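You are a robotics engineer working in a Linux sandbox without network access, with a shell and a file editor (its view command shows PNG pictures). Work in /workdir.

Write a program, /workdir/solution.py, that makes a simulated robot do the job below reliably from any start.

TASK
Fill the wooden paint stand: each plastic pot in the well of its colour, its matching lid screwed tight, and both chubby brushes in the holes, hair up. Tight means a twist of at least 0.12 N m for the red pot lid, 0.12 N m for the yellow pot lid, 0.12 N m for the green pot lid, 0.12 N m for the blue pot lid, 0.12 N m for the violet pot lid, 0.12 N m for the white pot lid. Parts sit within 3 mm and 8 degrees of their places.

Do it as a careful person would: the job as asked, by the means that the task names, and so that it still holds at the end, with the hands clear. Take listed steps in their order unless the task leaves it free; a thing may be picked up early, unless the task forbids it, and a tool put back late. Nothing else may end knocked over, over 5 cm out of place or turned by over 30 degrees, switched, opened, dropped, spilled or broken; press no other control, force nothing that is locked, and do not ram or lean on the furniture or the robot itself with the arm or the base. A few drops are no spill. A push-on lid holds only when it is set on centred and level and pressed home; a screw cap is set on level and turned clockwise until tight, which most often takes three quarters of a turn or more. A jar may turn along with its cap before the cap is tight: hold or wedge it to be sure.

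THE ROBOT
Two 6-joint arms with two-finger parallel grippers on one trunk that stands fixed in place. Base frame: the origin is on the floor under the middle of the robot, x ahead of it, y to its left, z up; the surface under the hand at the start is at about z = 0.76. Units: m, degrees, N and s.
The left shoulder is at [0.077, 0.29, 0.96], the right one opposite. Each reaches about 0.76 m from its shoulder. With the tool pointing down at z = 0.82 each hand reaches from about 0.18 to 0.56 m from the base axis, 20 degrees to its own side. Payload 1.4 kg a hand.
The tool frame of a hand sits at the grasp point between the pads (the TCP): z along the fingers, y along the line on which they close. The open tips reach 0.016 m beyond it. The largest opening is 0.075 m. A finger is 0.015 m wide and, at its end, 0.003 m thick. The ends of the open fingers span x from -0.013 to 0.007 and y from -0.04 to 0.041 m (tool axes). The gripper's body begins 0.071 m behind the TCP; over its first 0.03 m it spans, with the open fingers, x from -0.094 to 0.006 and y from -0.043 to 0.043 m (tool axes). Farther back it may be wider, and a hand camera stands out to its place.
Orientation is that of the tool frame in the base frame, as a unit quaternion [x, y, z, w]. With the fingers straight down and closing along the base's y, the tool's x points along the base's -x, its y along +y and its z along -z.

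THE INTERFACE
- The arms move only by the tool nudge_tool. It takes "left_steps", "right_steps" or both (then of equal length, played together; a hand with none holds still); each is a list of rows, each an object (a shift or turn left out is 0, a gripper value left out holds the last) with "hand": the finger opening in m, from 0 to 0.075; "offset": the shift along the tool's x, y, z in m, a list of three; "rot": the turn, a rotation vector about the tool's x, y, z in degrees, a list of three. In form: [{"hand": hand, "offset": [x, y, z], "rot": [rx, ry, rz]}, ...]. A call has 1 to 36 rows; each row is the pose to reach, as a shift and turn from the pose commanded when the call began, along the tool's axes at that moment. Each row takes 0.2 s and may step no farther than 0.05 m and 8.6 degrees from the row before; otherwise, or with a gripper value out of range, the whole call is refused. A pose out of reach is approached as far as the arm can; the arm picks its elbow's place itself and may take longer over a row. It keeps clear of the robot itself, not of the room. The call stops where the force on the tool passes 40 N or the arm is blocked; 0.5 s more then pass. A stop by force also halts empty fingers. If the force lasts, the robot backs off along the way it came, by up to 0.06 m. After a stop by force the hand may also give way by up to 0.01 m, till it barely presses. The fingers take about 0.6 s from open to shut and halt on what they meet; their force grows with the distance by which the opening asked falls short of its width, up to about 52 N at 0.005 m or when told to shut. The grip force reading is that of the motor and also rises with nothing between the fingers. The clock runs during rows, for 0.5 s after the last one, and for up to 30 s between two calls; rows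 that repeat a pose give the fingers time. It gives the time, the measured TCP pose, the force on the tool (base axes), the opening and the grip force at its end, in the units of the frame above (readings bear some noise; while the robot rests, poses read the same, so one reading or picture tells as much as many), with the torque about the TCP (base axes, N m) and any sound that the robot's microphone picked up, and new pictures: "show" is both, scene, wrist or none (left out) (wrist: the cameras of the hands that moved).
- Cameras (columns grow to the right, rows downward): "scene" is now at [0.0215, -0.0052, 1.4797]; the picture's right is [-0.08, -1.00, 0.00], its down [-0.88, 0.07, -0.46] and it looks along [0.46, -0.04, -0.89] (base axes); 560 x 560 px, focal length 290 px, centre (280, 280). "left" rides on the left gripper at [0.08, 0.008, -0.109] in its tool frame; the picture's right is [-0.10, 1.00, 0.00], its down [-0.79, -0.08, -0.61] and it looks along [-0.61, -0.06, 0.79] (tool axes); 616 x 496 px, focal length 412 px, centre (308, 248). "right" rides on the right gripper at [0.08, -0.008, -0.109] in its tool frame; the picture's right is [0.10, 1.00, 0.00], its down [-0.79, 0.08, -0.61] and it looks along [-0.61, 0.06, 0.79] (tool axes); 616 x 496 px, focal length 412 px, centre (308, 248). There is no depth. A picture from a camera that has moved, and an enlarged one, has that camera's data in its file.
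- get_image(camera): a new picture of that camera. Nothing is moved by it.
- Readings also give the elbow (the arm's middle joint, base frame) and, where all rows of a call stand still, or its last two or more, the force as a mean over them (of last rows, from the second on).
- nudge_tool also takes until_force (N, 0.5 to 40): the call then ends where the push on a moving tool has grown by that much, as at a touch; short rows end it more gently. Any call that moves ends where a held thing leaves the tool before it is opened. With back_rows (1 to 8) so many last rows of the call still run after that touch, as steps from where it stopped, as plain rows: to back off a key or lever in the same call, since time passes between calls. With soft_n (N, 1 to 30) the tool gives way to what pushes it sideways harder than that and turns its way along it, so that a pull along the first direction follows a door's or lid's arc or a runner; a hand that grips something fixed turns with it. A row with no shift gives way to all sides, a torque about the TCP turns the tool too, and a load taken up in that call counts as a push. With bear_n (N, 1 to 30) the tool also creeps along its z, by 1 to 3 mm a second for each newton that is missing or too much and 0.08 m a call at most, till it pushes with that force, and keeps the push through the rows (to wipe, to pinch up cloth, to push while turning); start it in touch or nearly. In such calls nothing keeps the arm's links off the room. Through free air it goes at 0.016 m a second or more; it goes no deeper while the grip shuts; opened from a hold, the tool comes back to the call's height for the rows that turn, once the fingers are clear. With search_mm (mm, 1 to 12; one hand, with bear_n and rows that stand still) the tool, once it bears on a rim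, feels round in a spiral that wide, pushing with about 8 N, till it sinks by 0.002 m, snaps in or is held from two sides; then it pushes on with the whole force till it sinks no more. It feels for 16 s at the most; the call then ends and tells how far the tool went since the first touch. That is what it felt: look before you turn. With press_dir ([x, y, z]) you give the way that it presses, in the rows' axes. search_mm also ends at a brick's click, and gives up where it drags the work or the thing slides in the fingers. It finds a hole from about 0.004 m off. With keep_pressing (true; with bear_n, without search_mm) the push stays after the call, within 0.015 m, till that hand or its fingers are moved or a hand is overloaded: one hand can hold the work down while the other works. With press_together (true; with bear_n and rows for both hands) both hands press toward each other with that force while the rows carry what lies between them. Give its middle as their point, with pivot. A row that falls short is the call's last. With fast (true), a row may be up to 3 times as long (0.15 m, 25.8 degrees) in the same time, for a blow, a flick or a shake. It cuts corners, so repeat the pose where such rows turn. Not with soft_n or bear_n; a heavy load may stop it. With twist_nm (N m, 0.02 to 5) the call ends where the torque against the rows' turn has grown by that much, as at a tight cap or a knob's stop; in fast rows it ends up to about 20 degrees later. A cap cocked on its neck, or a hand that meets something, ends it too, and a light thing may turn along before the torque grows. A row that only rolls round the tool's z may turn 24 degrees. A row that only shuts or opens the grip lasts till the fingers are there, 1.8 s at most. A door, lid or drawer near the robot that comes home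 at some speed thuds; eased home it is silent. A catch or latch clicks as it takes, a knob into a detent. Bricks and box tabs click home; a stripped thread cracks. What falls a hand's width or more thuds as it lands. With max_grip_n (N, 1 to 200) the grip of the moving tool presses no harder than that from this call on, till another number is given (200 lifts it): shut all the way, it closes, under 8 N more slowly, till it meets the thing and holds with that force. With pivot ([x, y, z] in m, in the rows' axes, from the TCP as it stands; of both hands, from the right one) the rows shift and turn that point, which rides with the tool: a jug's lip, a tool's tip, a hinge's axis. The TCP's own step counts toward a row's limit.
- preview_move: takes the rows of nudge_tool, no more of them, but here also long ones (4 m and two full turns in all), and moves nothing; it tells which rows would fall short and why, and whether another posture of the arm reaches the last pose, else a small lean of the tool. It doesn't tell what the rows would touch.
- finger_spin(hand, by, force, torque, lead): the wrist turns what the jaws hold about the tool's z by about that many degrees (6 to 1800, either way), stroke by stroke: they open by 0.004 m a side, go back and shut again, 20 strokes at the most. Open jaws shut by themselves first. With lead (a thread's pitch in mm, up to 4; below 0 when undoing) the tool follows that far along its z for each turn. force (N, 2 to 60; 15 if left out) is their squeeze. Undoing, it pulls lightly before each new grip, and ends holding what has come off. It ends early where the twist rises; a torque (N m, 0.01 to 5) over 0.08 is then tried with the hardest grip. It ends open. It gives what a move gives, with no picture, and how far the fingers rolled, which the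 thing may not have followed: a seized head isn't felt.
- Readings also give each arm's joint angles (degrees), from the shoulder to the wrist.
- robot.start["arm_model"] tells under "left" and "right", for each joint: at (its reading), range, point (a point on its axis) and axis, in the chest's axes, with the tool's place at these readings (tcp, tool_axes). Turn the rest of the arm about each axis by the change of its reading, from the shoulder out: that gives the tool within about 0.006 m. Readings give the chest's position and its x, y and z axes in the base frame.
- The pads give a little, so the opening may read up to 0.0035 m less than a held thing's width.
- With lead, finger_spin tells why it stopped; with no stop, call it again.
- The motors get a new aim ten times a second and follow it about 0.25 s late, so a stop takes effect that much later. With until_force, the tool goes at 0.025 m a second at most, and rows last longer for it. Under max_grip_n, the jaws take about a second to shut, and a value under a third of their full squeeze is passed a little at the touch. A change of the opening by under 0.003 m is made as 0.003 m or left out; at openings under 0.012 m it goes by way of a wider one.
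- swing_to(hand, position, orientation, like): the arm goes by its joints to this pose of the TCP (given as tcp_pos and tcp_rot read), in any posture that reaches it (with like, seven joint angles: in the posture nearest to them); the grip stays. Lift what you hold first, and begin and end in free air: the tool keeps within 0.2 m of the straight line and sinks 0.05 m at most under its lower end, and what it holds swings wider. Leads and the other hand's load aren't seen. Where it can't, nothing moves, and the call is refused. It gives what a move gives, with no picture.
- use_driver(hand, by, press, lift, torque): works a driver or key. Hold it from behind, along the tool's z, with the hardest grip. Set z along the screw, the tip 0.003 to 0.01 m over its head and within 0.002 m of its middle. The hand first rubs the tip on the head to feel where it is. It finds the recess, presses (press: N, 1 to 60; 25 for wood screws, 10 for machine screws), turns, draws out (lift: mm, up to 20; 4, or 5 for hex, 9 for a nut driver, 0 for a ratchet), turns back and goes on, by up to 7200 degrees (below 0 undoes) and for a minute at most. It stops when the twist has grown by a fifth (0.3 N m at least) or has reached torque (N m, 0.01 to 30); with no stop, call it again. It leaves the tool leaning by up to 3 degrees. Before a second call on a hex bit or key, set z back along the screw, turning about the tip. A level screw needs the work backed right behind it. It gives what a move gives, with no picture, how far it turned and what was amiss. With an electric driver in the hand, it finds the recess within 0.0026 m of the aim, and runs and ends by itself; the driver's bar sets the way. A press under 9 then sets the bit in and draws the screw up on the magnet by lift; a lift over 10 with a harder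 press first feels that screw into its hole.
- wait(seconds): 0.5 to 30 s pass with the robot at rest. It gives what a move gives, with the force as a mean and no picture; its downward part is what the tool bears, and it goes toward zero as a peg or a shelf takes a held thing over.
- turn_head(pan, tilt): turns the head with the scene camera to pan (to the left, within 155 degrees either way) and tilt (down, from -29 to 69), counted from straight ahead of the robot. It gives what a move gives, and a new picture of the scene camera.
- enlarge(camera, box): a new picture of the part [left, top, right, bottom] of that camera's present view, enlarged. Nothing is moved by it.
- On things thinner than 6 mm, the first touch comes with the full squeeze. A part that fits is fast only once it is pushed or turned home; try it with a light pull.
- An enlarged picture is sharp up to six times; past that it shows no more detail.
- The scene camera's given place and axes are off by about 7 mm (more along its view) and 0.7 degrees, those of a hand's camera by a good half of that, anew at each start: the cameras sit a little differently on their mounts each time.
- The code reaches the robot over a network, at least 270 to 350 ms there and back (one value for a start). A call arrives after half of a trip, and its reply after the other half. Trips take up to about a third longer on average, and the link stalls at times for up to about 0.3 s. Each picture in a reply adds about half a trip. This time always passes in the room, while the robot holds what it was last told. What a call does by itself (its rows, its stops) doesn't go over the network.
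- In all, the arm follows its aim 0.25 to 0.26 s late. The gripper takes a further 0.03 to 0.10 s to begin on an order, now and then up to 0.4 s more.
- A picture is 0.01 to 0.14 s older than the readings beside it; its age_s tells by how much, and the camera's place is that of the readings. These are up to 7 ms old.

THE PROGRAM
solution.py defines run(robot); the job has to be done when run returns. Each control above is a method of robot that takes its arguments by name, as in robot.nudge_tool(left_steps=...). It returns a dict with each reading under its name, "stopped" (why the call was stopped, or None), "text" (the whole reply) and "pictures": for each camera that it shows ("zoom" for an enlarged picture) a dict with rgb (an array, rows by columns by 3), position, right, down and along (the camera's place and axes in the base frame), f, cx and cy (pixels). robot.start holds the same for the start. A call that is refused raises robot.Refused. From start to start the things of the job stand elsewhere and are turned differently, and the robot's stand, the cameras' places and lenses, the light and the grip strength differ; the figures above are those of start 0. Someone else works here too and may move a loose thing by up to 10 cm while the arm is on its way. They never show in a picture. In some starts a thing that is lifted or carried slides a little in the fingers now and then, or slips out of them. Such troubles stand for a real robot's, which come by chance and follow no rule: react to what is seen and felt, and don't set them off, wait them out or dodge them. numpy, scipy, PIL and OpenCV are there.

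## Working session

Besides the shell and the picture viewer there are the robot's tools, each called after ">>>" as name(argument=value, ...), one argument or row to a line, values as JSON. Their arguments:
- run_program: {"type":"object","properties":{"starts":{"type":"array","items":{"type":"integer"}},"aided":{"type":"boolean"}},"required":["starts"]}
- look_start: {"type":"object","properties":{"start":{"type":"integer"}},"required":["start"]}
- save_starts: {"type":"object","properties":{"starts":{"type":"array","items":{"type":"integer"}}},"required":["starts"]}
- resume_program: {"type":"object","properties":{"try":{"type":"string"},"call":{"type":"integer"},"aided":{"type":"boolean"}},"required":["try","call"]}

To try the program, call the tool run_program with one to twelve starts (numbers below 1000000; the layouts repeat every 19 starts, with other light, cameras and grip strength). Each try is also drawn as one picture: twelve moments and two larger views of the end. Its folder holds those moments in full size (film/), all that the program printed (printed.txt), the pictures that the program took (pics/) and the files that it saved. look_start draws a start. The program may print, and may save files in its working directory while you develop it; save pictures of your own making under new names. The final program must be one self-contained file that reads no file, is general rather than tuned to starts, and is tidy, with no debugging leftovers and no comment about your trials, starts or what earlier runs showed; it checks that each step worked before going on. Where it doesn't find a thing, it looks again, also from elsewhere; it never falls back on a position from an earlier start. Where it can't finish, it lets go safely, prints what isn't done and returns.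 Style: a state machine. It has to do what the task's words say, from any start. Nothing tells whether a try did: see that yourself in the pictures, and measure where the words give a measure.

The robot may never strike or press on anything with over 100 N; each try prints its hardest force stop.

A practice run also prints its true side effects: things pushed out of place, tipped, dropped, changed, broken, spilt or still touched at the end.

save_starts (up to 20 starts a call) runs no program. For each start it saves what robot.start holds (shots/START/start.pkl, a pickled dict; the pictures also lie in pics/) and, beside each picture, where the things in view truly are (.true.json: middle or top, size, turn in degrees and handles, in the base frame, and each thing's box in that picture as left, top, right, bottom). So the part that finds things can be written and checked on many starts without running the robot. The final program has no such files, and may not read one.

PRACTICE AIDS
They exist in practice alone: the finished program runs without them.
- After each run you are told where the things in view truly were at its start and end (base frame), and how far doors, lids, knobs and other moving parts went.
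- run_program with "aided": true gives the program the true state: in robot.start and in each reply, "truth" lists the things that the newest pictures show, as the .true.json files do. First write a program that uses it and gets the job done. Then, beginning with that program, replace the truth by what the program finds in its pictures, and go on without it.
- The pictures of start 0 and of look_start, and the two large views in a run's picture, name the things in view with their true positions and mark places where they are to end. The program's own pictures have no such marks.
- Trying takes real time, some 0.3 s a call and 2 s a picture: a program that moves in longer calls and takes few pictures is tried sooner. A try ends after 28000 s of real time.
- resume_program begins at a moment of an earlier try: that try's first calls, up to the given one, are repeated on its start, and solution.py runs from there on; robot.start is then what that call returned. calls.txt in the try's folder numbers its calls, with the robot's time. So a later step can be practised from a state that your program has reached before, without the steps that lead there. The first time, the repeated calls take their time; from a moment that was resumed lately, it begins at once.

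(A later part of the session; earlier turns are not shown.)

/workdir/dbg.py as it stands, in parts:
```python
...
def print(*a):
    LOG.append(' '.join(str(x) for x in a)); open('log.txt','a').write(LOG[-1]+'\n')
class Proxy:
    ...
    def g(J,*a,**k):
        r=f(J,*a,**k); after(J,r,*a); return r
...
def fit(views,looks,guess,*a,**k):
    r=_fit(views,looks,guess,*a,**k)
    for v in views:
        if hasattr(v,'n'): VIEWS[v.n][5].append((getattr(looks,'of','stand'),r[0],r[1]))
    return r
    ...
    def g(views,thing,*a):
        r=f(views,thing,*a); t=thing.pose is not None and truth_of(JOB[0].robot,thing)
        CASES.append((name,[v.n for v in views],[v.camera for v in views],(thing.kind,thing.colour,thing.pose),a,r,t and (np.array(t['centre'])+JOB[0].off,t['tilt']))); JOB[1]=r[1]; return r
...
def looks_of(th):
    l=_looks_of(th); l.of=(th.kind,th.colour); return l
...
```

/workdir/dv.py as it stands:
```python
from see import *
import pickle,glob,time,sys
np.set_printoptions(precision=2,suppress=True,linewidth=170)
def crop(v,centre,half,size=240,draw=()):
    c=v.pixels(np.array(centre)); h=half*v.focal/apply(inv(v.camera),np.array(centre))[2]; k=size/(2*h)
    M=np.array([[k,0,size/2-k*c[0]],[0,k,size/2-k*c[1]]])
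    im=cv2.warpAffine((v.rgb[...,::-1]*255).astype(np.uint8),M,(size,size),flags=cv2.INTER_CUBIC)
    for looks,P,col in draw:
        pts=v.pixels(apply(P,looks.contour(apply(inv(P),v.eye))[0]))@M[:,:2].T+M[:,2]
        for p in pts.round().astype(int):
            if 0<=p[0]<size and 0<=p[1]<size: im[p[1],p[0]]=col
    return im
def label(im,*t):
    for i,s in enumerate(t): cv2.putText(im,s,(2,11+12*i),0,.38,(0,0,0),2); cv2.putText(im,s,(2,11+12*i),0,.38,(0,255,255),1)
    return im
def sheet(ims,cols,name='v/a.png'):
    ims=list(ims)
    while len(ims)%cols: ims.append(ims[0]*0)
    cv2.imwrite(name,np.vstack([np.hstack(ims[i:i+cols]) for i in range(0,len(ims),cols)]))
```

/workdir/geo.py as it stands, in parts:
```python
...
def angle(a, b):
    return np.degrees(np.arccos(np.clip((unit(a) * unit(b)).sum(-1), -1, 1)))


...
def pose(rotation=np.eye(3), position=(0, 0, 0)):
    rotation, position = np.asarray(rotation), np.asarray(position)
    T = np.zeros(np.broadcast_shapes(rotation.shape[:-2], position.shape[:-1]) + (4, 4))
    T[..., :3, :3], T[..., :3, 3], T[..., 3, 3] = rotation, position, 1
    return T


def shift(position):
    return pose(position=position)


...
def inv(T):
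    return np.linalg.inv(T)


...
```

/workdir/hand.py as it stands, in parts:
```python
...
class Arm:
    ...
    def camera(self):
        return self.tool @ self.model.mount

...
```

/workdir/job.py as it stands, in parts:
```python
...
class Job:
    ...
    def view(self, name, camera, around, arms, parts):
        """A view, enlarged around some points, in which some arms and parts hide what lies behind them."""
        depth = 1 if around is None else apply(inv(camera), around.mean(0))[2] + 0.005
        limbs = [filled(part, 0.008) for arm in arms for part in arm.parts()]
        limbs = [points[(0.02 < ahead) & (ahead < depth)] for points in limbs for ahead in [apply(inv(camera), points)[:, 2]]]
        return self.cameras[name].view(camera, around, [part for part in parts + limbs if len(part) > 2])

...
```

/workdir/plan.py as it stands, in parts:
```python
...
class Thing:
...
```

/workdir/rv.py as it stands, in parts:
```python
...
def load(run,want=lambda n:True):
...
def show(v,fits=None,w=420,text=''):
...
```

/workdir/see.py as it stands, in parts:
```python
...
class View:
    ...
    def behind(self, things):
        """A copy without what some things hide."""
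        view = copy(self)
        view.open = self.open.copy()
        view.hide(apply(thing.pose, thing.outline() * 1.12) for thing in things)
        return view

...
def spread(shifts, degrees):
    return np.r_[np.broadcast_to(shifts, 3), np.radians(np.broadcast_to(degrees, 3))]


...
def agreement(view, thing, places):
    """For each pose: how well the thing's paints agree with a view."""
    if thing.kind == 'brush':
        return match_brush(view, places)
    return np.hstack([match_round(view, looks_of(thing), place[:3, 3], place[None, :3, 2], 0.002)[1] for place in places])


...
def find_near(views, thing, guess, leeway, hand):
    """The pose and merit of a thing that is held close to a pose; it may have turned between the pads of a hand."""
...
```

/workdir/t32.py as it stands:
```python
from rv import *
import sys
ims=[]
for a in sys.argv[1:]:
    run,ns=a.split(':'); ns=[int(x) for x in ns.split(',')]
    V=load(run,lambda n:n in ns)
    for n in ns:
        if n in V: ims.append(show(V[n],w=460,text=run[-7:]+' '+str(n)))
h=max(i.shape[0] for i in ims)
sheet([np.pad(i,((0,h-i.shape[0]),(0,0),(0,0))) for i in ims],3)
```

```bash
cd /workdir; cat > t52.py <<'E'
from rv import *
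import glob
def hang(view,lid,colour,depth):
    lid=Thing('lid',colour,lid); pot=Thing('pot',colour,lid.pose@shift(-depth*Z)); v=view.behind([lid])
    p,s,c=fit([v],looks_of(pot),pot.pose,spread(0.001,2),reach=.002)
    return s,agreement(v,pot,p[None])[0],c
pos,neg=[],[]
for run in sorted(glob.glob('runs/053*'))[int(sys.argv[1])::2]:
    run=run[5:]; C=pickle.load(open(f'runs/{run}/cases.pkl','rb')); todo=[]
    for a,b in zip(C,C[1:]):
        if a[0]=='find_again' and a[3][0]=='pot' and b[0]=='find_near' and b[3][0]=='jar' and b[1][0]-a[1][0]==2:
            todo.append((pos,a[1][0],b[4][0]@shift(.015*Z),a[3][1],.017))
        if a[0]=='find_near' and a[3][0]=='lid' and b[0]=='find_again' and b[3][0]=='pot' and b[1][0]-a[1][0]==2:
            todo.append((neg,b[1][0],a[5][0],a[3][1],.017))
    V=load(run,lambda n:n in [t[1] for t in todo])
    for L,n,lid,colour,d in todo: L.append((*hang(V[n],lid,colour,d),run,n,colour))
for name,L in(('pos',pos),('neg',neg)):
    L.sort(key=lambda e:e[0]+e[1]); print(name,len(L))
    for e in L[:6]+L[-6:]: print('  %.2f %.2f %3d'%e[:3],*e[3:])
E
python3 t52.py 0 > a.txt & python3 t52.py 1 > b.txt; wait; cat a.txt b.txt
```

```text
pos 36
  0.66 0.04  45 053_start126 640 violet
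  0.86 0.01  47 053_start128 615 violet
  0.86 0.04  50 053_start126 866 yellow
  0.88 0.03  47 053_start130 596 violet
  0.90 0.02  51 053_start128 807 yellow
  0.88 0.05  51 053_start134 367 green
  0.98 0.07  58 053_start132 994 blue
  0.98 0.07  58 053_start132 374 green
  1.00 0.06  34 053_start130 1220 white
  1.00 0.08  32 053_start132 1206 white
  1.00 0.09  35 053_start134 1068 white
  0.99 0.12  38 053_start124 1207 white
neg 34
  0.15 0.02   9 053_start126 806 yellow
  0.13 0.05   8 053_start126 1060 blue
  0.10 0.11   7 053_start124 761 yellow
  0.12 0.10   9 053_start132 522 violet
  0.06 0.16   7 053_start132 318 green
  0.14 0.10  10 053_start124 119 red
  0.32 0.07  24 053_start134 311 green
  0.25 0.14  10 053_start134 1011 white
  0.32 0.07  23 053_start126 346 green
  0.32 0.09  23 053_start134 841 blue
  0.33 0.09  25 053_start126 583 violet
  0.31 0.14  13 053_start128 1182 white
pos 37
  0.60 0.07  41 053_start127 687 violet
  0.69 0.10  56 053_start127 978 yellow
  0.73 0.07  50 053_start133 766 violet
  0.80 0.00  41 053_start135 585 violet
  0.80 0.00  45 053_start131 742 violet
  0.83 0.02  47 053_start129 574 violet
  1.00 0.05  61 053_start131 471 green
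  0.98 0.07  61 053_start127 165 red
  0.97 0.08  66 053_start127 417 green
  0.99 0.10  75 053_start127 1313 blue
  1.00 0.10  78 053_start133 158 red
  1.00 0.12  39 053_start127 1581 white
neg 40
  0.00 -0.00   0 053_start125 1223 white
  0.00 -0.00   0 053_start125 1241 white
  0.00 -0.00   0 053_start125 1261 white
  0.00 -0.00   0 053_start125 1277 white
  0.04 0.05   1 053_start127 1535 white
  0.12 0.00   2 053_start129 517 violet
  0.31 0.07  18 053_start129 922 blue
  0.31 0.07  19 053_start133 403 green
  0.31 0.07  20 053_start125 327 green
  0.33 0.07  22 053_start125 763 yellow
  0.36 0.12  15 053_start135 1162 white
  1.00 0.10  35 053_start133 1567 white
```

```bash
cd /workdir; grep -H "INSERT.*False" runs/053*/log.txt | cut -c1-190; echo; sed -n '/#12[0-9][0-9] set_lid white/,/screw_lid white/p;/#11[0-9][0-9] set_lid white/,/screw_lid white/p' runs/053_start125/log.txt | cut -c1-190 | head -40
```

```text
runs/053_start124/log.txt:  #1430 INSERT left chubby brush False [-0.5  0.3 36.9] tilt 0.7 grip [ 2.  -0.8  7.5] lean 53/-0.6 w 10.5 lands 6 beside [0. 0.]
runs/053_start124/log.txt:  #1564 INSERT left chubby brush False [ 0.6 -1.2 39.6] tilt 1.3 grip [14.9 -1.2  3.1] lean 53/-0.3 w 10.5 lands 6 beside [0. 0.]
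runs/053_start125/log.txt:  #1236 INSERT right white lid False [-1.7  0.9 24.1] tilt 0.1 grip [-1.1 -0.6 14.7] lean 28/-0.1 w 35.4 lands 6 beside [0. 0.]
runs/053_start125/log.txt:  #1256 INSERT right white lid False [-1.4 -0.1 22.3] tilt 0.5 grip [-0.8 -0.5 14.9] lean 26/0.1 w 35.4 lands 2 beside [0. 0.]
runs/053_start125/log.txt:  #1272 INSERT right white lid False [-0.9  0.1 22.5] tilt 0.8 grip [-0.7 -0.4 15.2] lean 26/0.1 w 35.4 lands 1 beside [2. 0.]
runs/053_start127/log.txt:  #113 INSERT right red lid False [-2.  -2.  20.3] tilt 0.3 grip [-0.  -0.4 13.4] lean -2/0.0 w 35.6 lands 7 beside [0. 0.]
runs/053_start131/log.txt:  #870 INSERT right violet jar False [-1.6 -2.4 24.9] tilt 0.4 grip [-1.9 -0.5 28.1] lean 1/0.3 w 35.8 lands 6 beside [0. 0.]
runs/053_start132/log.txt:  #313 INSERT right green lid False [-2.9  0.2 19. ] tilt 0.9 grip [ 3.7  0.1 10.8] lean -31/0.4 w 35.6 lands 7 beside [0. 0.]
runs/053_start132/log.txt:  #1132 INSERT right white lid False [-0.8 -1.1 18.7] tilt 0.6 grip [-0.5  0.5  6.8] lean -4/2.3 w 35.9 lands 6 beside [0. 0.]
runs/053_start132/log.txt:  #1403 INSERT right chubby brush False [ 0.7 -3.  39.9] tilt 0.4 grip [44.5 -4.3 10. ] lean -91/-0.8 w 10.3 lands 7 beside [0. 0.]
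runs/053_start132/log.txt:  #1454 INSERT left chubby brush False [-1.1 -1.1 31.2] tilt 0.8 grip [-16.3   2.    4.7] lean -67/-0.2 w 10.8 lands 7 beside [2. 0.]
runs/053_start133/log.txt:  #1025 INSERT right yellow lid False [-1.1 -2.5 20.8] tilt 1.0 grip [-1.7  0.1 13.1] lean -2/0.3 w 35.8 lands 8 beside [0. 0.]
runs/053_start133/log.txt:  #1562 INSERT right white lid False [-1.  -2.6 21.4] tilt 0.7 grip [-1.4 -0.1 11.7] lean -4/-0.1 w 35.8 lands 6 beside [0. 0.]
runs/053_start135/log.txt:  #1425 INSERT right chubby brush False [-3.1  0.5 38.6] tilt 0.3 grip [42.7 -2.2 11.6] lean -82/0.4 w 10.2 lands 6 beside [0. 0.]
runs/053_start135/log.txt:  #1457 INSERT right chubby brush False [-2.2  3.2 38.8] tilt 0.4 grip [42.1 -2.1  8.7] lean -86/0.4 w 10.2 lands 3 beside [2. 0.]
runs/053_start135/log.txt:  #1478 INSERT right chubby brush False [-1.6 -3.4 38.5] tilt 1.0 grip [41.2 -1.   6.9] lean -90/0.3 w 10.4 lands 2 beside [-2.  0.]

#1198 set_lid white t=2107 real=1297
  #1205 rest white lid 1  [ 251.8 -379.2  774.5] m0.91 err [ 3.5 -2.4  1.5] tilt 23/22
  #1208 rest white lid 2  [ 250.  -380.8  774.5] m0.79 err [ 1.7 -4.   1.5] tilt 16/22
  #1215 take right white lid grip [-3.5  0.  15.7] lean 38/-0.0 w 35.4
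  #1218 held right white lid 1  moved [ 1.9 -0.6 -0.6] 5.3 deg m0.96 err [ 1.1 -4.4  2.3] tilt 11/22
  #1221 held right white lid 1  moved [ 0.5 -0.1 -0.4] 4.9 deg m0.84 err [-1.9 -0.7  0.7] tilt 5/13
  #1223 rest white pot 1  [258.2 -40.9 780.3] m0.89 err [-1.1 -1.2  1.3] tilt 0/0
  #1236 INSERT right white lid False [-1.7  0.9 24.1] tilt 0.1 grip [-1.1 -0.6 14.7] lean 28/-0.1 w 35.4 lands 6 beside [0. 0.]
  #1239 held right white lid 1  moved [0.3 0.1 0.2] 2.0 deg m0.88 err [-0.9 -1.3  0. ] tilt 2/15
  #1241 rest white pot 1  [259.9 -42.1 780.3] m0.73 err [-0.4 -1.3  1.3] tilt 0/0
  #1255 LAG right cmd [268.6 -54.8 795. ] read [251.2 -45.8 819.4] deg [-1.2  6.2  0.4] q [ 34.8  38.6 102.   55.6 -24.   52.6]
  #1256 INSERT right white lid False [-1.4 -0.1 22.3] tilt 0.5 grip [-0.8 -0.5 14.9] lean 26/0.1 w 35.4 lands 2 beside [0. 0.]
  #1259 held right white lid 1  moved [0.1 0.1 0.3] 0.2 deg m0.88 err [-0.5 -2.   0.4] tilt 1/14
  #1261 rest white pot 1  [260.3 -42.3 780.3] m0.82 err [-0.1 -1.5  1.3] tilt 0/0
  #1271 LAG right cmd [269.8 -54.8 795.8] read [254.5 -47.3 820.1] deg [-1.1  5.7  0.5] q [ 34.4  38.8 101.3  56.3 -23.6  52.5]
  #1272 INSERT right white lid False [-0.9  0.1 22.5] tilt 0.8 grip [-0.7 -0.4 15.2] lean 26/0.1 w 35.4 lands 1 beside [2. 0.]
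  #1275 held right white lid 1  moved [-0.   0.1  0.2] 0.7 deg m0.88 err [-0.6 -1.8  0.1] tilt 1/13
  #1277 rest white pot 1  [259.2 -41.9 780.2] m0.87 err [-0.2 -2.1  1.2] tilt 0/0
  #1292 INSERT right white lid True [-5.5  3.3  1.1] tilt 2.0 grip [-0.7 -0.3 15.4] lean 25/0.2 w 35.4 lands 2 beside [-2.  0.]
#1294 screw_lid white t=2259 real=1387
```

```bash
cd /workdir; for r in 124 126 127 128 131 135; do echo "== $r"; grep -B7 "^trouble" runs/053_start$r/log.txt | grep -v INSPECT | cut -c1-220; done; grep -H "FORCE\|LAG\|GLIDE" runs/053*/log.txt | grep -v start133 | cut -c1-200 | head -30
```

```text
== 124
  #1322 anchor [ 0.2 -1.4 -1.1] [ 0.1  0.1 -0.3]
  #1323 held left chubby brush 2  moved [ 0.2 -1.5  1.6] 0.8 deg m0.76 err [ 0.7  1.5 -2.4] tilt 1/1
  #1329 INSERT left chubby brush True [-1.  -0.2 -1.6] tilt 1.0 grip [ 1.4 -1.5  7.3] lean 53/-0.7 w 10.7 lands 6 beside [0. 0.]
  #1333 anchor FAILED
  #1337 anchor FAILED
  #1341 anchor FAILED
  #1345 anchor FAILED
trouble: the stand is not where it was
--
  #1366 anchor [ 0.4 -1.4 -1.1] [ 0.2  0.1 -0.3]
  #1367 held left chubby brush 2  moved [0.8 0.2 1. ] 0.1 deg m0.74 err [ 1.2  1.2 -1.6] tilt 1/1
  #1372 INSERT left chubby brush True [ 0.7  0.7 -1.6] tilt 0.1 grip [ 2.2 -1.3  8.3] lean 53/-0.6 w 10.5 lands 3 beside [0. 0.]
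  #1377 anchor FAILED
  #1381 anchor FAILED
  #1385 anchor FAILED
  #1389 anchor FAILED
trouble: the stand is not where it was
--
  #1405 anchor [ 1.5 -0.9 -0.4] [0.1 0.1 0.1]
  #1409 anchor [ 0.  -1.8 -0.7] [ 0.1  0.2 -0.2]
  #1410 held left chubby brush 2  moved [-0.3  0.5 -0.8] 0.1 deg m0.74 err [ 1.4  1.5 -2. ] tilt 0/0
  #1428 LAG left cmd [ 486.1 -109.8  838.1] read [ 495.5 -115.4  872.7] deg [-2.2  5.  -3.9] q [-58.8  73.6  37.   50.5 -52.1 105.5]
  #1430 INSERT left chubby brush False [-0.5  0.3 36.9] tilt 0.7 grip [ 2.  -0.8  7.5] lean 53/-0.6 w 10.5 lands 6 beside [0. 0.]
  #1437 anchor [ 1.2 -0.7 -0.6] [0.1 0.2 0.1]
  #1438 SAYS nudge_tool right hand out of reach, approached as far as the arm can: row 21 (row 21: the arm would meet the other arm; short by 0.002 m and 7.0 degrees)
trouble: the right arm fell short
== 126
  twists True 38 6 2 5 1 7 16 16 17 21 17 13 39 30 47
  #930 held right yellow jar 1  moved [-0.4  0.1  0.5] 0.2 deg m0.68 err [1.1 1.5 0.3] tilt 90/90
#930 seat_jar yellow t=1674 real=1024
  #934 held right yellow jar 1  moved [ 0.2  0.  -0.3] 0.0 deg m0.78 err [-0.8  0.3 -2. ] tilt 0/1
  #940 down right [337.4   0.8 779. ]
  #947 rest yellow jar 1  [335.7   0.7 781.1] m0.60 err [-0.5 -0.8  2.1] tilt 0/0
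  #950 rest yellow jar 2 WEAK [335.7   0.7 781.1] m0.52 err [-0.5 -0.8  2.1] tilt 0/0
trouble: the yellow jar is not seen where it should be
== 127
  #980 held right yellow jar 1  moved [ 2.1 -0.6 -0.4] 5.7 deg m0.78 err [-3.1 -0.   1.1] tilt 4/2
#980 tighten_lid yellow t=1631 real=1015
  #987 held right yellow jar 1  moved [3.4 8.4 0.7] 3.0 deg m0.62 err [-3.6  0.2 -1.6] tilt 87/87
  #990 held right yellow jar 2  moved [ 7.4  8.1 -2.3] 5.0 deg m0.59 err [-0.  -3.2 -2.6] tilt 87/87
  #1003 LAG left cmd [353.3  32.6 942.5] read [359.5  41.  929. ] deg [-1.8  2.4 -4. ] q [-18.1  25.4 148.1 -85.2  73.6  32.8]
  #1003 GLIDE left worst [ 4.7  4.5 -6.3] of [1.  2.  0.7 1.4 1.4 3.4 6.7 9. ]
  #1004 LAG left cmd [353.3  32.6 942.5] read [368.8  41.8 935.2] deg [-3.4  3.  -1.6] q [-17.9  25.2 147.4 -85.8  72.3  33.6]
trouble: the left hand, 0 mm open, does not hold the yellow jar
--
#1212 set_lid blue t=2017 real=1263
  #1219 rest blue lid 1  [ 468.2 -415.5  774.8] m0.96 err [-0.9 -1.8  0.8] tilt 0/0
  #1222 rest blue lid 2  [ 468.9 -416.3  775.9] m0.95 err [-0.2 -2.6  1.9] tilt 0/0
  #1230 take right blue lid grip [-0.1  0.  13.2] lean -0/-0.0 w 35.4
  #1233 held right blue lid 1  moved [-1.3 -0.3  0.3] 0.9 deg m0.96 err [-1.1 -3.9  1.7] tilt 2/1
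  #1236 held right blue lid 1  moved [-0.1 -0.   0.2] 0.3 deg m0.91 err [-2.7 -0.   0.3] tilt 0/2
  #1238 rest blue pot 1  [323.2 -38.  784.1] m0.74 err [-1.8 -1.3  5.1] tilt 16/0
trouble: the blue pot does not stand
== 128
  lost []
#1107 stage_pot white t=2053 real=1250
  #1112 rest white pot 1  [475. 358. 789.] m0.74 err [ 0.8 -0.4  2. ] tilt 7/0
  #1115 rest white pot 2  [474.  359.7 790.2] m0.83 err [-0.2  1.3  3.2] tilt 0/0
  #1122 take left white pot grip [ 0.6 -0.   5.6] lean -0/0.0 w 34.6
  #1125 held left white pot 1  moved [-0.6 -0.4  1.5] 0.8 deg m0.86 err [0.1 1.2 1.9] tilt 2/1
  #1126 SAYS nudge_tool stopped in row 8 (left hand): the held thing left the tool; the commanded pose is now the measured one
trouble: the left arm stopped in row 8 (left hand): the held thing left the tool; the commanded pose is now the measured one
== 131
  #154 held right red jar 1  moved [-0.2 -0.6 -0.2] 0.9 deg m0.93 err [-2.1 -0.7  1.4] tilt 3/2
#154 tighten_lid red t=328 real=255
  #161 held right red jar 1  moved [ 4.2  0.3 -5.5] 8.2 deg m0.60 err [ 0.8 -4.8  2.4] tilt 86/91
  #164 held right red jar 2  moved [-1.5  3.6 -1.5] 8.0 deg m0.50 err [-5.7 -1.   3.5] tilt 85/91
  #175 LAG left cmd [400.2  -4.7 973.7] read [412.8  13.2 963.6] deg [-2.3 -1.  -1.5] q [-17.1  39.5 117.9 -86.6  75.5 -55.7]
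  #175 GLIDE left worst [ 5.8  8.4 -3.6] of [ 1.3  1.   2.   6.9  7.8 10.9]
  #176 LAG left cmd [400.2  -4.7 973.7] read [412.3  11.9 966.3] deg [-2.1 -1.  -1. ] q [-17.3  39.3 117.8 -87.   75.4 -55.8]
trouble: the left hand, 0 mm open, does not hold the red jar
== 135
#472 survey green t=872 real=584
  lost []
#475 stage_pot violet t=872 real=588
  #479 rest violet pot 1  [333.7 379.4 788.2] m0.91 err [3.9 4.9 1.2] tilt 0/0
  #482 rest violet pot 2 WEAK [333.7 379.4 788.2] m0.45 err [-56.1  74.9   1.2] tilt 0/0
trouble: the violet pot is not seen where it should be
runs/053_start124/log.txt:  #284 LAG left cmd [506.4  84.  807.5] read [500.9  77.8 821.9] deg [-0.4 -0.7 -1. ] q [-40.1  51.2  76.4  47.4 -27.   98.4]
runs/053_start124/log.txt:  #1428 LAG left cmd [ 486.1 -109.8  838.1] read [ 495.5 -115.4  872.7] deg [-2.2  5.  -3.9] q [-58.8  73.6  37.   50.5 -52.1 105.5]
runs/053_start124/log.txt:  #1562 LAG left cmd [ 412.5 -113.5  827. ] read [ 422.1 -119.4  858.1] deg [-2.4  4.9 -3.2] q [-66.1  66.1  55.4  47.8 -54.5  94.8]
runs/053_start125/log.txt:  #1255 LAG right cmd [268.6 -54.8 795. ] read [251.2 -45.8 819.4] deg [-1.2  6.2  0.4] q [ 34.8  38.6 102.   55.6 -24.   52.6]
runs/053_start125/log.txt:  #1271 LAG right cmd [269.8 -54.8 795.8] read [254.5 -47.3 820.1] deg [-1.1  5.7  0.5] q [ 34.4  38.8 101.3  56.3 -23.6  52.5]
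runs/053_start126/log.txt:  #462 LAG right cmd [335.8 -23.3 979. ] read [336.1 -21.3 980. ] deg [-0.7  0.2 -6. ] q [ 19.4  28.5 137.3 -80.6 -70.2  94.6]
runs/053_start127/log.txt:  #281 LAG right cmd [340.7 -40.4 975.9] read [337.9 -37.4 976.1] deg [-0.9  1.  -5.7] q [ 16.8  23.5 138.2 -76.9 -74.1  63.8]
runs/053_start127/log.txt:  #1003 LAG left cmd [353.3  32.6 942.5] read [359.5  41.  929. ] deg [-1.8  2.4 -4. ] q [-18.1  25.4 148.1 -85.2  73.6  32.8]
runs/053_start127/log.txt:  #1003 GLIDE left worst [ 4.7  4.5 -6.3] of [1.  2.  0.7 1.4 1.4 3.4 6.7 9. ]
runs/053_start127/log.txt:  #1004 LAG left cmd [353.3  32.6 942.5] read [368.8  41.8 935.2] deg [-3.4  3.  -1.6] q [-17.9  25.2 147.4 -85.8  72.3  33.6]
runs/053_start127/log.txt:  #1005 LAG left cmd [353.3  32.6 942.5] read [364.4  40.2 933.4] deg [-2.9  2.6 -2.7] q [-18.2  25.4 147.7 -86.3  72.5  32.6]
runs/053_start127/log.txt:  #1732 LAG right cmd [ 440.1 -157.1  806. ] read [ 443.8 -145.2  816.1] deg [-1.2  0.2 -0.6] q [14.2 34.8 98.7 42.7 -4.3 95.6]
runs/053_start128/log.txt:  #866 LAG right cmd [352.  -35.2 979.1] read [350.  -35.5 979.1] deg [-0.3 -0.1 -5.8] q [ 16.6  22.8 134.5 -68.6 -75.1  58.2]
runs/053_start131/log.txt:  #175 LAG left cmd [400.2  -4.7 973.7] read [412.8  13.2 963.6] deg [-2.3 -1.  -1.5] q [-17.1  39.5 117.9 -86.6  75.5 -55.7]
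runs/053_start131/log.txt:  #175 GLIDE left worst [ 5.8  8.4 -3.6] of [ 1.3  1.   2.   6.9  7.8 10.9]
runs/053_start131/log.txt:  #176 LAG left cmd [400.2  -4.7 973.7] read [412.3  11.9 966.3] deg [-2.1 -1.  -1. ] q [-17.3  39.3 117.8 -87.   75.4 -55.8]
runs/053_start131/log.txt:  #177 LAG left cmd [400.2  -4.7 973.7] read [413.8  11.  963.8] deg [-2.8 -1.4 -1.6] q [-17.4  39.2 118.  -85.5  74.7 -54.9]
runs/053_start132/log.txt:  #921 GLIDE right worst [ 2.7 -0.1  8.4] of [8.9 1.1]
runs/053_start132/log.txt:  #1400 LAG right cmd [ 481.9 -137.3  863.5] read [ 489.5 -146.5  901.8] deg [ 3.6 -3.6  4.7] q [ 39.6  35.1 127.8 -66.4  72.2  11.1]
runs/053_start132/log.txt:  #1401 LAG right cmd [ 481.9 -137.2  863.3] read [ 489.5 -147.9  901.3] deg [ 3.9 -3.9  5.7] q [ 39.5  35.4 128.  -67.5  72.3  11.5]
runs/053_start132/log.txt:  #1453 LAG left cmd [ 469.4 -141.   825.3] read [ 481.4 -155.4  860.1] deg [ 0.1 -6.7  0.7] q [-46.1  47.   96.2 -34.3   4.6   2.1]
runs/053_start132/log.txt:  #1457 GLIDE left worst [ 0.8 -1.   7.9] of [8.  1.9]
runs/053_start134/log.txt:  #1170 GLIDE left worst [ 0.4 -1.1 11. ] of [11.]
runs/053_start134/log.txt:  #1174 GLIDE left worst [ 1.8 -0.1  8.8] of [7.  9.  1.3]
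runs/053_start135/log.txt:  #1422 LAG right cmd [ 388.3 -111.3  860.8] read [ 388.8 -101.   896.9] deg [-3.5 -5.6 -5.5] q [  9.1  17.7 147.1 -54.2 -65.1 -21.1]
runs/053_start135/log.txt:  #1423 LAG right cmd [ 388.3 -111.4  860.5] read [ 390.  -101.4  896.6] deg [-3.7 -5.8 -5.7] q [  9.   18.  146.8 -54.1 -65.4 -21.4]
runs/053_start135/log.txt:  #1424 LAG right cmd [ 392.4 -104.   867.5] read [392.  -99.1 895.3] deg [-2.9 -4.  -5. ] q [  9.   23.  148.5 -69.2 -65.2 -13.6]
runs/053_start135/log.txt:  #1454 LAG right cmd [ 390.  -107.9  858.4] read [389.9 -99.7 895. ] deg [-2.7 -5.4 -5.4] q [  8.9  22.8 149.1 -69.7 -65.2 -13.6]
runs/053_start135/log.txt:  #1455 LAG right cmd [ 390.  -108.   858.1] read [ 390.3 -100.5  894.4] deg [-3.8 -5.3 -6.1] q [  8.6  22.8 148.3 -67.7 -66.6 -15.4]
runs/053_start135/log.txt:  #1456 LAG right cmd [ 393.8 -101.8  865.9] read [392.5 -98.2 893.2] deg [-2.5 -3.4 -5.1] q [  8.8  28.6 149.4 -83.2 -65.2  -7. ]
```

```bash
cd /workdir; python3 t32.py 053_start126:947,950 053_start127:987,990,1238 053_start131:161,164 053_start125:1221,1239
```

```text
(no output)
```

View /workdir/v/a.png

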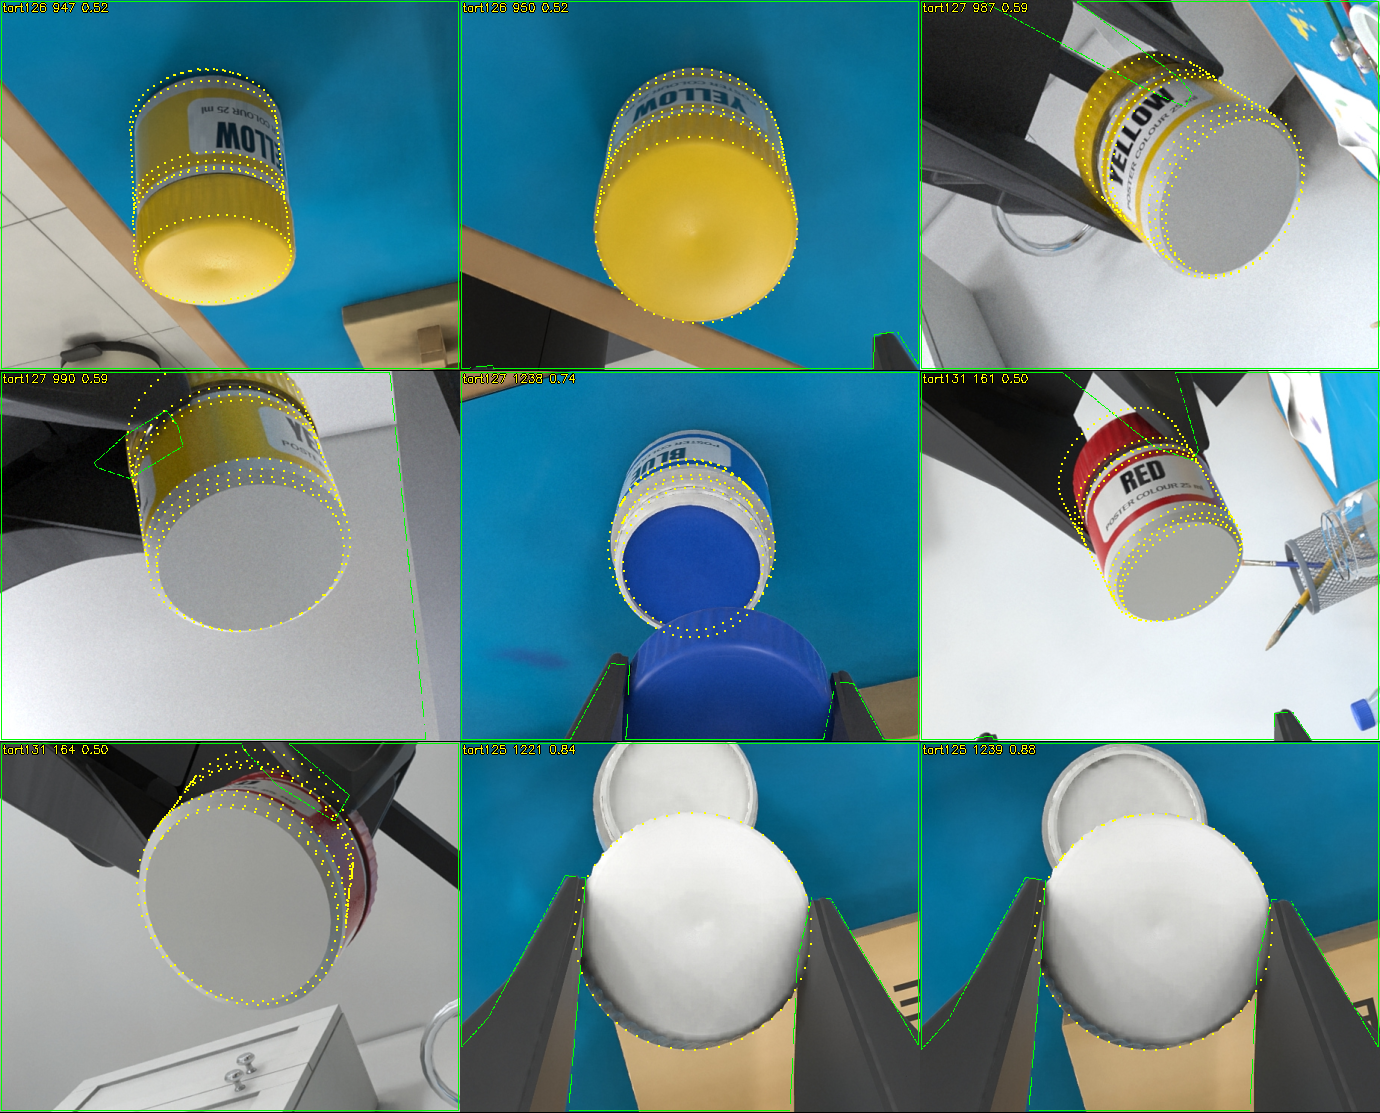

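```bash
cd /workdir; cat > t53.py <<'E'
from rv import *
import glob
for run in sorted(glob.glob('runs/053*')+glob.glob('runs/051*'))[int(sys.argv[1])::2]:
    run=run[5:]
    try: C=pickle.load(open(f'runs/{run}/cases.pkl','rb'))
    except Exception: continue
    todo=[c for c in C if c[0]=='find_near' and c[3][0]!='brush' and len(c[1])==2 and c[1][0]-c[1][1]>0 and abs(c[4][1][0]-.005)<1e-9]
    V=load(run,lambda n:any(n in c[1] for c in todo))
    for c in todo:
        vs=[V[n] for n in c[1]]; th=Thing(*c[3]); guess,leeway,hand=c[4]
        p1,m1=find_near(vs[:1],th,guess,leeway,hand); p2,m2=c[5]
        cam=inv(vs[0].camera); d=(cam@p1-cam@p2)[:3,3]*1e3; g=(cam@p1-cam@guess)[:3,3]*1e3
        print('%.2f %.2f'%(m2,m1),run,c[1],th,'1-2',d.round(1),'%.1f'%angle(p1[:3,2],p2[:3,2]),'1-guess',g.round(1),'%.1f'%angle(p1[:3,2],guess[:3,2]),'2-guess %.1f'%angle(p2[:3,2],guess[:3,2]))
E
python3 t53.py 0 > a.txt & python3 t53.py 1 > b.txt; wait; cat a.txt b.txt | sort | awk 'NR<=25 || NR%8==0'; cat a.txt b.txt | wc -l
```

```text
0.39 0.32 051_start115 [589, 586] violet jar 1-2 [-0.4  3.3 -4.2] 1.2 1-guess [ 0.4  2.5 -0.4] 0.9 2-guess 0.4
0.50 0.52 053_start131 [164, 161] red jar 1-2 [2.1 0.2 3.8] 15.4 1-guess [ 2.7 -3.8  2.8] 7.5 2-guess 8.0
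0.54 0.53 051_start121 [1023, 1020] yellow jar 1-2 [-0.6 -0.8  5.4] 0.6 1-guess [ 2.4 -2.1  7.6] 0.7 2-guess 0.6
0.55 0.56 051_start114 [985, 982] yellow pot 1-2 [ 2.7 -0.7 -1.1] 3.4 1-guess [ 4.6 -0.6  0.9] 4.4 2-guess 1.0
0.58 0.57 051_start121 [1571, 1568] white jar 1-2 [-0.5 -1.5  9.4] 5.5 1-guess [ 1.4 -1.6  7.3] 3.1 2-guess 3.2
0.58 0.64 053_start124 [828, 825] yellow jar 1-2 [ 0.   0.4 -1.1] 1.1 1-guess [-1.1 -2.1  1.9] 1.0 2-guess 2.1
0.59 0.53 053_start127 [990, 987] yellow jar 1-2 [0.1 0.9 3.5] 1.7 1-guess [ 1.5 -9.6 -0. ] 6.0 2-guess 5.0
0.59 0.61 051_start120 [993, 990] yellow jar 1-2 [ 0.1  0.3 -1.3] 0.6 1-guess [ 1.3 -0.2 -2.1] 0.9 2-guess 0.4
0.60 0.58 051_start115 [787, 784] yellow jar 1-2 [ 0.   0.9 -2.1] 4.5 1-guess [-0.9 -0.2  0.4] 5.0 2-guess 0.6
0.60 0.58 051_start121 [179, 176] red jar 1-2 [-0.5 -0.5  4.2] 0.2 1-guess [ 2.7 -2.2  5.9] 0.9 2-guess 0.9
0.60 0.58 051_start121 [441, 438] green jar 1-2 [ 1.1 -0.1 -2.3] 3.4 1-guess [ 3.8 -2.2 -2. ] 5.1 2-guess 1.7
0.60 0.60 053_start127 [1593, 1590] white jar 1-2 [ 0.1  0.2 -1.3] 1.0 1-guess [ 7.3 -5.3 -3.6] 0.6 2-guess 0.8
0.60 0.66 051_start115 [167, 164] red jar 1-2 [-0.   0.5 -1.1] 0.8 1-guess [ 2.  -2.9  3.2] 1.0 2-guess 0.5
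0.60 0.73 053_start131 [754, 751] violet jar 1-2 [-0.   0.2 -0.8] 0.4 1-guess [-2.1 -0.5 -0.8] 2.1 2-guess 2.4
0.61 0.55 053_start134 [727, 724] yellow jar 1-2 [0.3 1.5 1.4] 4.9 1-guess [-1.3 -1.5  4.8] 5.8 2-guess 1.0
0.61 0.61 051_start113 [816, 813] yellow jar 1-2 [-0.   0.4  0. ] 1.9 1-guess [ 1.1 -1.3  3.4] 2.5 2-guess 0.7
0.61 0.71 051_start123 [824, 821] yellow jar 1-2 [-0.   0.6 -1.6] 1.8 1-guess [-1.9 -2.1  0.9] 0.5 2-guess 1.8
0.62 0.61 051_start113 [1242, 1239] white jar 1-2 [ 0.   0.1 -0.3] 0.3 1-guess [ 1.1 -0.2  1.4] 2.6 2-guess 2.7
0.62 0.61 051_start115 [1194, 1191] white jar 1-2 [ 0.   0.1 -1. ] 1.7 1-guess [ 0.3 -1.5 -0.4] 1.5 2-guess 1.2
0.62 0.65 053_start130 [829, 826] yellow jar 1-2 [ 0.   0.7 -2.5] 3.0 1-guess [-2.3  1.   4.5] 4.6 2-guess 1.6
0.62 0.69 053_start131 [483, 480] green jar 1-2 [ 0.1  0.2 -0.9] 1.1 1-guess [ 2.9 -2.6 -0.3] 2.4 2-guess 3.4
0.63 0.61 053_start125 [1349, 1346] white jar 1-2 [-0.3 -0.4  3.2] 1.1 1-guess [ 0.4 -2.5  4.2] 1.2 2-guess 0.3
0.63 0.63 051_start113 [1359, 1356] white jar 1-2 [ 0.3  0.3 -1.5] 0.3 1-guess [ 0.9  0.3 -0.7] 1.6 2-guess 1.6
0.63 0.65 053_start126 [1358, 1355] white jar 1-2 [ 0.   0.  -0.5] 0.7 1-guess [-0.3 -1.8  0.6] 2.2 2-guess 2.3
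0.63 0.65 053_start127 [1058, 1055] yellow jar 1-2 [ 0.1 -0.1 -1.4] 2.0 1-guess [ 4.2 -7.5 -5.4] 2.4 2-guess 0.5
0.64 0.75 051_start119 [391, 388] green jar 1-2 [ 0.   0.3 -1. ] 0.3 1-guess [-2.  -0.3  0.3] 0.9 2-guess 0.8
0.66 0.61 053_start124 [1219, 1216] white jar 1-2 [ 0.  -0.4  0.9] 0.9 1-guess [-2.2 -2.9  3.8] 1.6 2-guess 1.6
0.67 0.72 051_start123 [188, 185] red jar 1-2 [-0.1  0.8  0. ] 2.8 1-guess [-1.9 -2.8  2.2] 3.1 2-guess 0.5
0.69 0.59 053_start132 [804, 801] yellow jar 1-2 [-0.2 -0.2  1.8] 0.8 1-guess [-1.  -2.4  4.1] 1.6 2-guess 1.2
0.69 0.77 051_start123 [388, 385] green jar 1-2 [-0.   0.5 -1.8] 0.2 1-guess [-2.  -1.5  0.9] 1.4 2-guess 1.5
0.70 0.71 051_start120 [1225, 1222] blue jar 1-2 [ 0.   0.3 -1.5] 0.5 1-guess [ 1.8 -0.6 -2.3] 0.7 2-guess 0.4
0.71 0.69 053_start133 [1088, 1085] yellow jar 1-2 [ 0.2  1.5 -2. ] 7.1 1-guess [-4.3 -2.2 -3. ] 7.0 2-guess 0.2
0.72 0.69 051_start114 [821, 818] violet jar 1-2 [-0.2  0.7  0.5] 3.5 1-guess [-6.5 -1.1  0.8] 2.7 2-guess 1.5
0.72 0.72 053_start129 [180, 177] red jar 1-2 [ 0.   0.2 -1.2] 0.6 1-guess [ 0.1 -1.2 -1.4] 1.4 2-guess 0.9
0.72 0.82 051_start123 [1249, 1246] white jar 1-2 [ 0.  -0.   0.2] 0.3 1-guess [-2.1 -2.7  1.5] 1.1 2-guess 1.4
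0.73 0.75 051_start113 [171, 168] red jar 1-2 [ 0.   0.1 -0.6] 0.4 1-guess [-0.2 -2.4  0.9] 0.9 2-guess 1.1
0.74 0.77 053_start126 [1119, 1116] blue jar 1-2 [ 0.1  0.3 -1.6] 0.4 1-guess [-0.2 -2.3 -0.3] 0.9 2-guess 0.6
0.75 0.76 051_start116 [170, 167] red jar 1-2 [-0.   0.2 -1.4] 0.6 1-guess [-0.7 -1.2  3.5] 0.6 2-guess 0.4
0.76 0.77 053_start132 [386, 383] green jar 1-2 [-0.   0.3 -1.7] 0.6 1-guess [-0.8 -1.9  0.7] 0.5 2-guess 1.0
0.77 0.79 053_start125 [168, 165] red jar 1-2 [-0.   0.5 -2.2] 0.4 1-guess [-0.8 -1.7 -1.4] 0.7 2-guess 0.5
0.79 0.83 053_start133 [1547, 1543] white lid 1-2 [-0.1  0.7 -1.5] 0.5 1-guess [-0.7  0.9 -1.4] 0.6 2-guess 0.7
0.83 0.83 053_start130 [493, 490] violet pot 1-2 [ 0.1  0.  -0.3] 0.8 1-guess [ 5.9 -6.1  2.3] 1.1 2-guess 0.6
162
```

```bash
cd /workdir; cat > t54.py <<'E'
from rv import *
ims=[]
for run,ns in(('053_start131',(161,164)),('053_start127',(987,990))):
    C=pickle.load(open(f'runs/{run}/cases.pkl','rb')); V=load(run,lambda n:n in ns)
    c=[c for c in C if c[1]==[ns[1],ns[0]]][0]
    print(run,'guess',c[4][0].round(3),'hand',c[4][2].round(3),'cam',V[ns[1]].camera.round(3),sep='\n')
    for n in ns: ims.append(show(V[n],[(c[3][:2],c[4][0],0)],w=600,text=str(n)))
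sheet(ims,2)
E
python3 t54.py; sed -n '/#154 tighten_lid/,/seat_jar/p' runs/053_start131/log.txt | cut -c1-200; ls runs/053_start131/pics | head -5;  ls runs/053_start131/pics | wc -l
```

```text
053_start131
guess
[[ 0.76  0.65 -0.01  0.4 ]
 [-0.01 -0.   -1.    0.  ]
 [-0.65  0.76  0.    0.98]
 [ 0.    0.    0.    1.  ]]
hand
[[ 0.76 -0.65 -0.01  0.4 ]
 [ 0.01 -0.01  1.   -0.03]
 [-0.65 -0.76  0.    0.98]
 [ 0.    0.    0.    1.  ]]
cam
[[ 0.31  0.79  0.54  0.38]
 [-0.04  0.57 -0.82  0.17]
 [-0.95  0.23  0.21  0.92]
 [ 0.    0.    0.    1.  ]]
053_start127
guess
[[ 0.93  0.36 -0.    0.34]
 [-0.01  0.01 -1.    0.04]
 [-0.36  0.93  0.01  0.97]
 [ 0.    0.    0.    1.  ]]
hand
[[ 0.93 -0.36  0.09  0.34]
 [-0.1  -0.03  0.99  0.01]
 [-0.35 -0.93 -0.06  0.98]
 [ 0.    0.    0.    1.  ]]
cam
[[ 0.98 -0.18 -0.1   0.36]
 [ 0.03  0.59 -0.81  0.21]
 [ 0.21  0.79  0.58  0.81]
 [ 0.    0.    0.    1.  ]]
#154 tighten_lid red t=328 real=255
  #161 held right red jar 1  moved [ 4.2  0.3 -5.5] 8.2 deg m0.60 err [ 0.8 -4.8  2.4] tilt 86/91
  #164 held right red jar 2  moved [-1.5  3.6 -1.5] 8.0 deg m0.50 err [-5.7 -1.   3.5] tilt 85/91
  #175 LAG left cmd [400.2  -4.7 973.7] read [412.8  13.2 963.6] deg [-2.3 -1.  -1.5] q [-17.1  39.5 117.9 -86.6  75.5 -55.7]
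  #175 GLIDE left worst [ 5.8  8.4 -3.6] of [ 1.3  1.   2.   6.9  7.8 10.9]
  #176 LAG left cmd [400.2  -4.7 973.7] read [412.3  11.9 966.3] deg [-2.1 -1.  -1. ] q [-17.3  39.3 117.8 -87.   75.4 -55.8]
trouble: the left hand, 0 mm open, does not hold the red jar
#176 recover red t=376 real=283
  #177 LAG left cmd [400.2  -4.7 973.7] read [413.8  11.  963.8] deg [-2.8 -1.4 -1.6] q [-17.4  39.2 118.  -85.5  74.7 -54.9]
#178 survey red t=380 real=285
  lost []
#185 stage_pot red t=401 real=304
  #189 held right red jar 1  moved [-0.3  0.  -0.1] 1.1 deg m0.92 err [-2.2 -1.6  0.3] tilt 1/2
  #195 down right [265.2 -40.9 779. ]
#195 screw_lid red t=425 real=317
  #218 held right red jar 1  moved [-0.8 -0.6  1.1] 0.8 deg m0.92 err [-2.9 -1.   1.3] tilt 3/2
#218 tighten_lid red t=463 real=338
  #225 held right red jar 1  moved [0.4 5.3 0.4] 2.3 deg m0.70 err [-5.3  1.   0.7] tilt 90/90
  #228 held right red jar 2  moved [ 0.3  2.9 -1.6] 1.8 deg m0.64 err [-3.9 -0.9  2.5] tilt 91/90
  #235 take left red jar grip [ 1.1 -0.  15.7] lean 180/0.0 w 34.2
  #235 met at [  0.1  -0.2 977.1] axis [ 0. -1.  0.]
  twists False 50 4 7 13 11 12 7 1 4 1 6 8 6 8 1
  twists True 20 4 0 3 0 5 5 8 11 13 8 14 18 19 44
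  #319 held right red jar 1  moved [-1.1  0.1  1.9] 1.4 deg m0.80 err [-1.6  3.3  3.7] tilt 91/90
#319 seat_jar red t=606 real=439
000_left.json
000_left.png
000_right.json
000_right.png
000_scene.json
388
```

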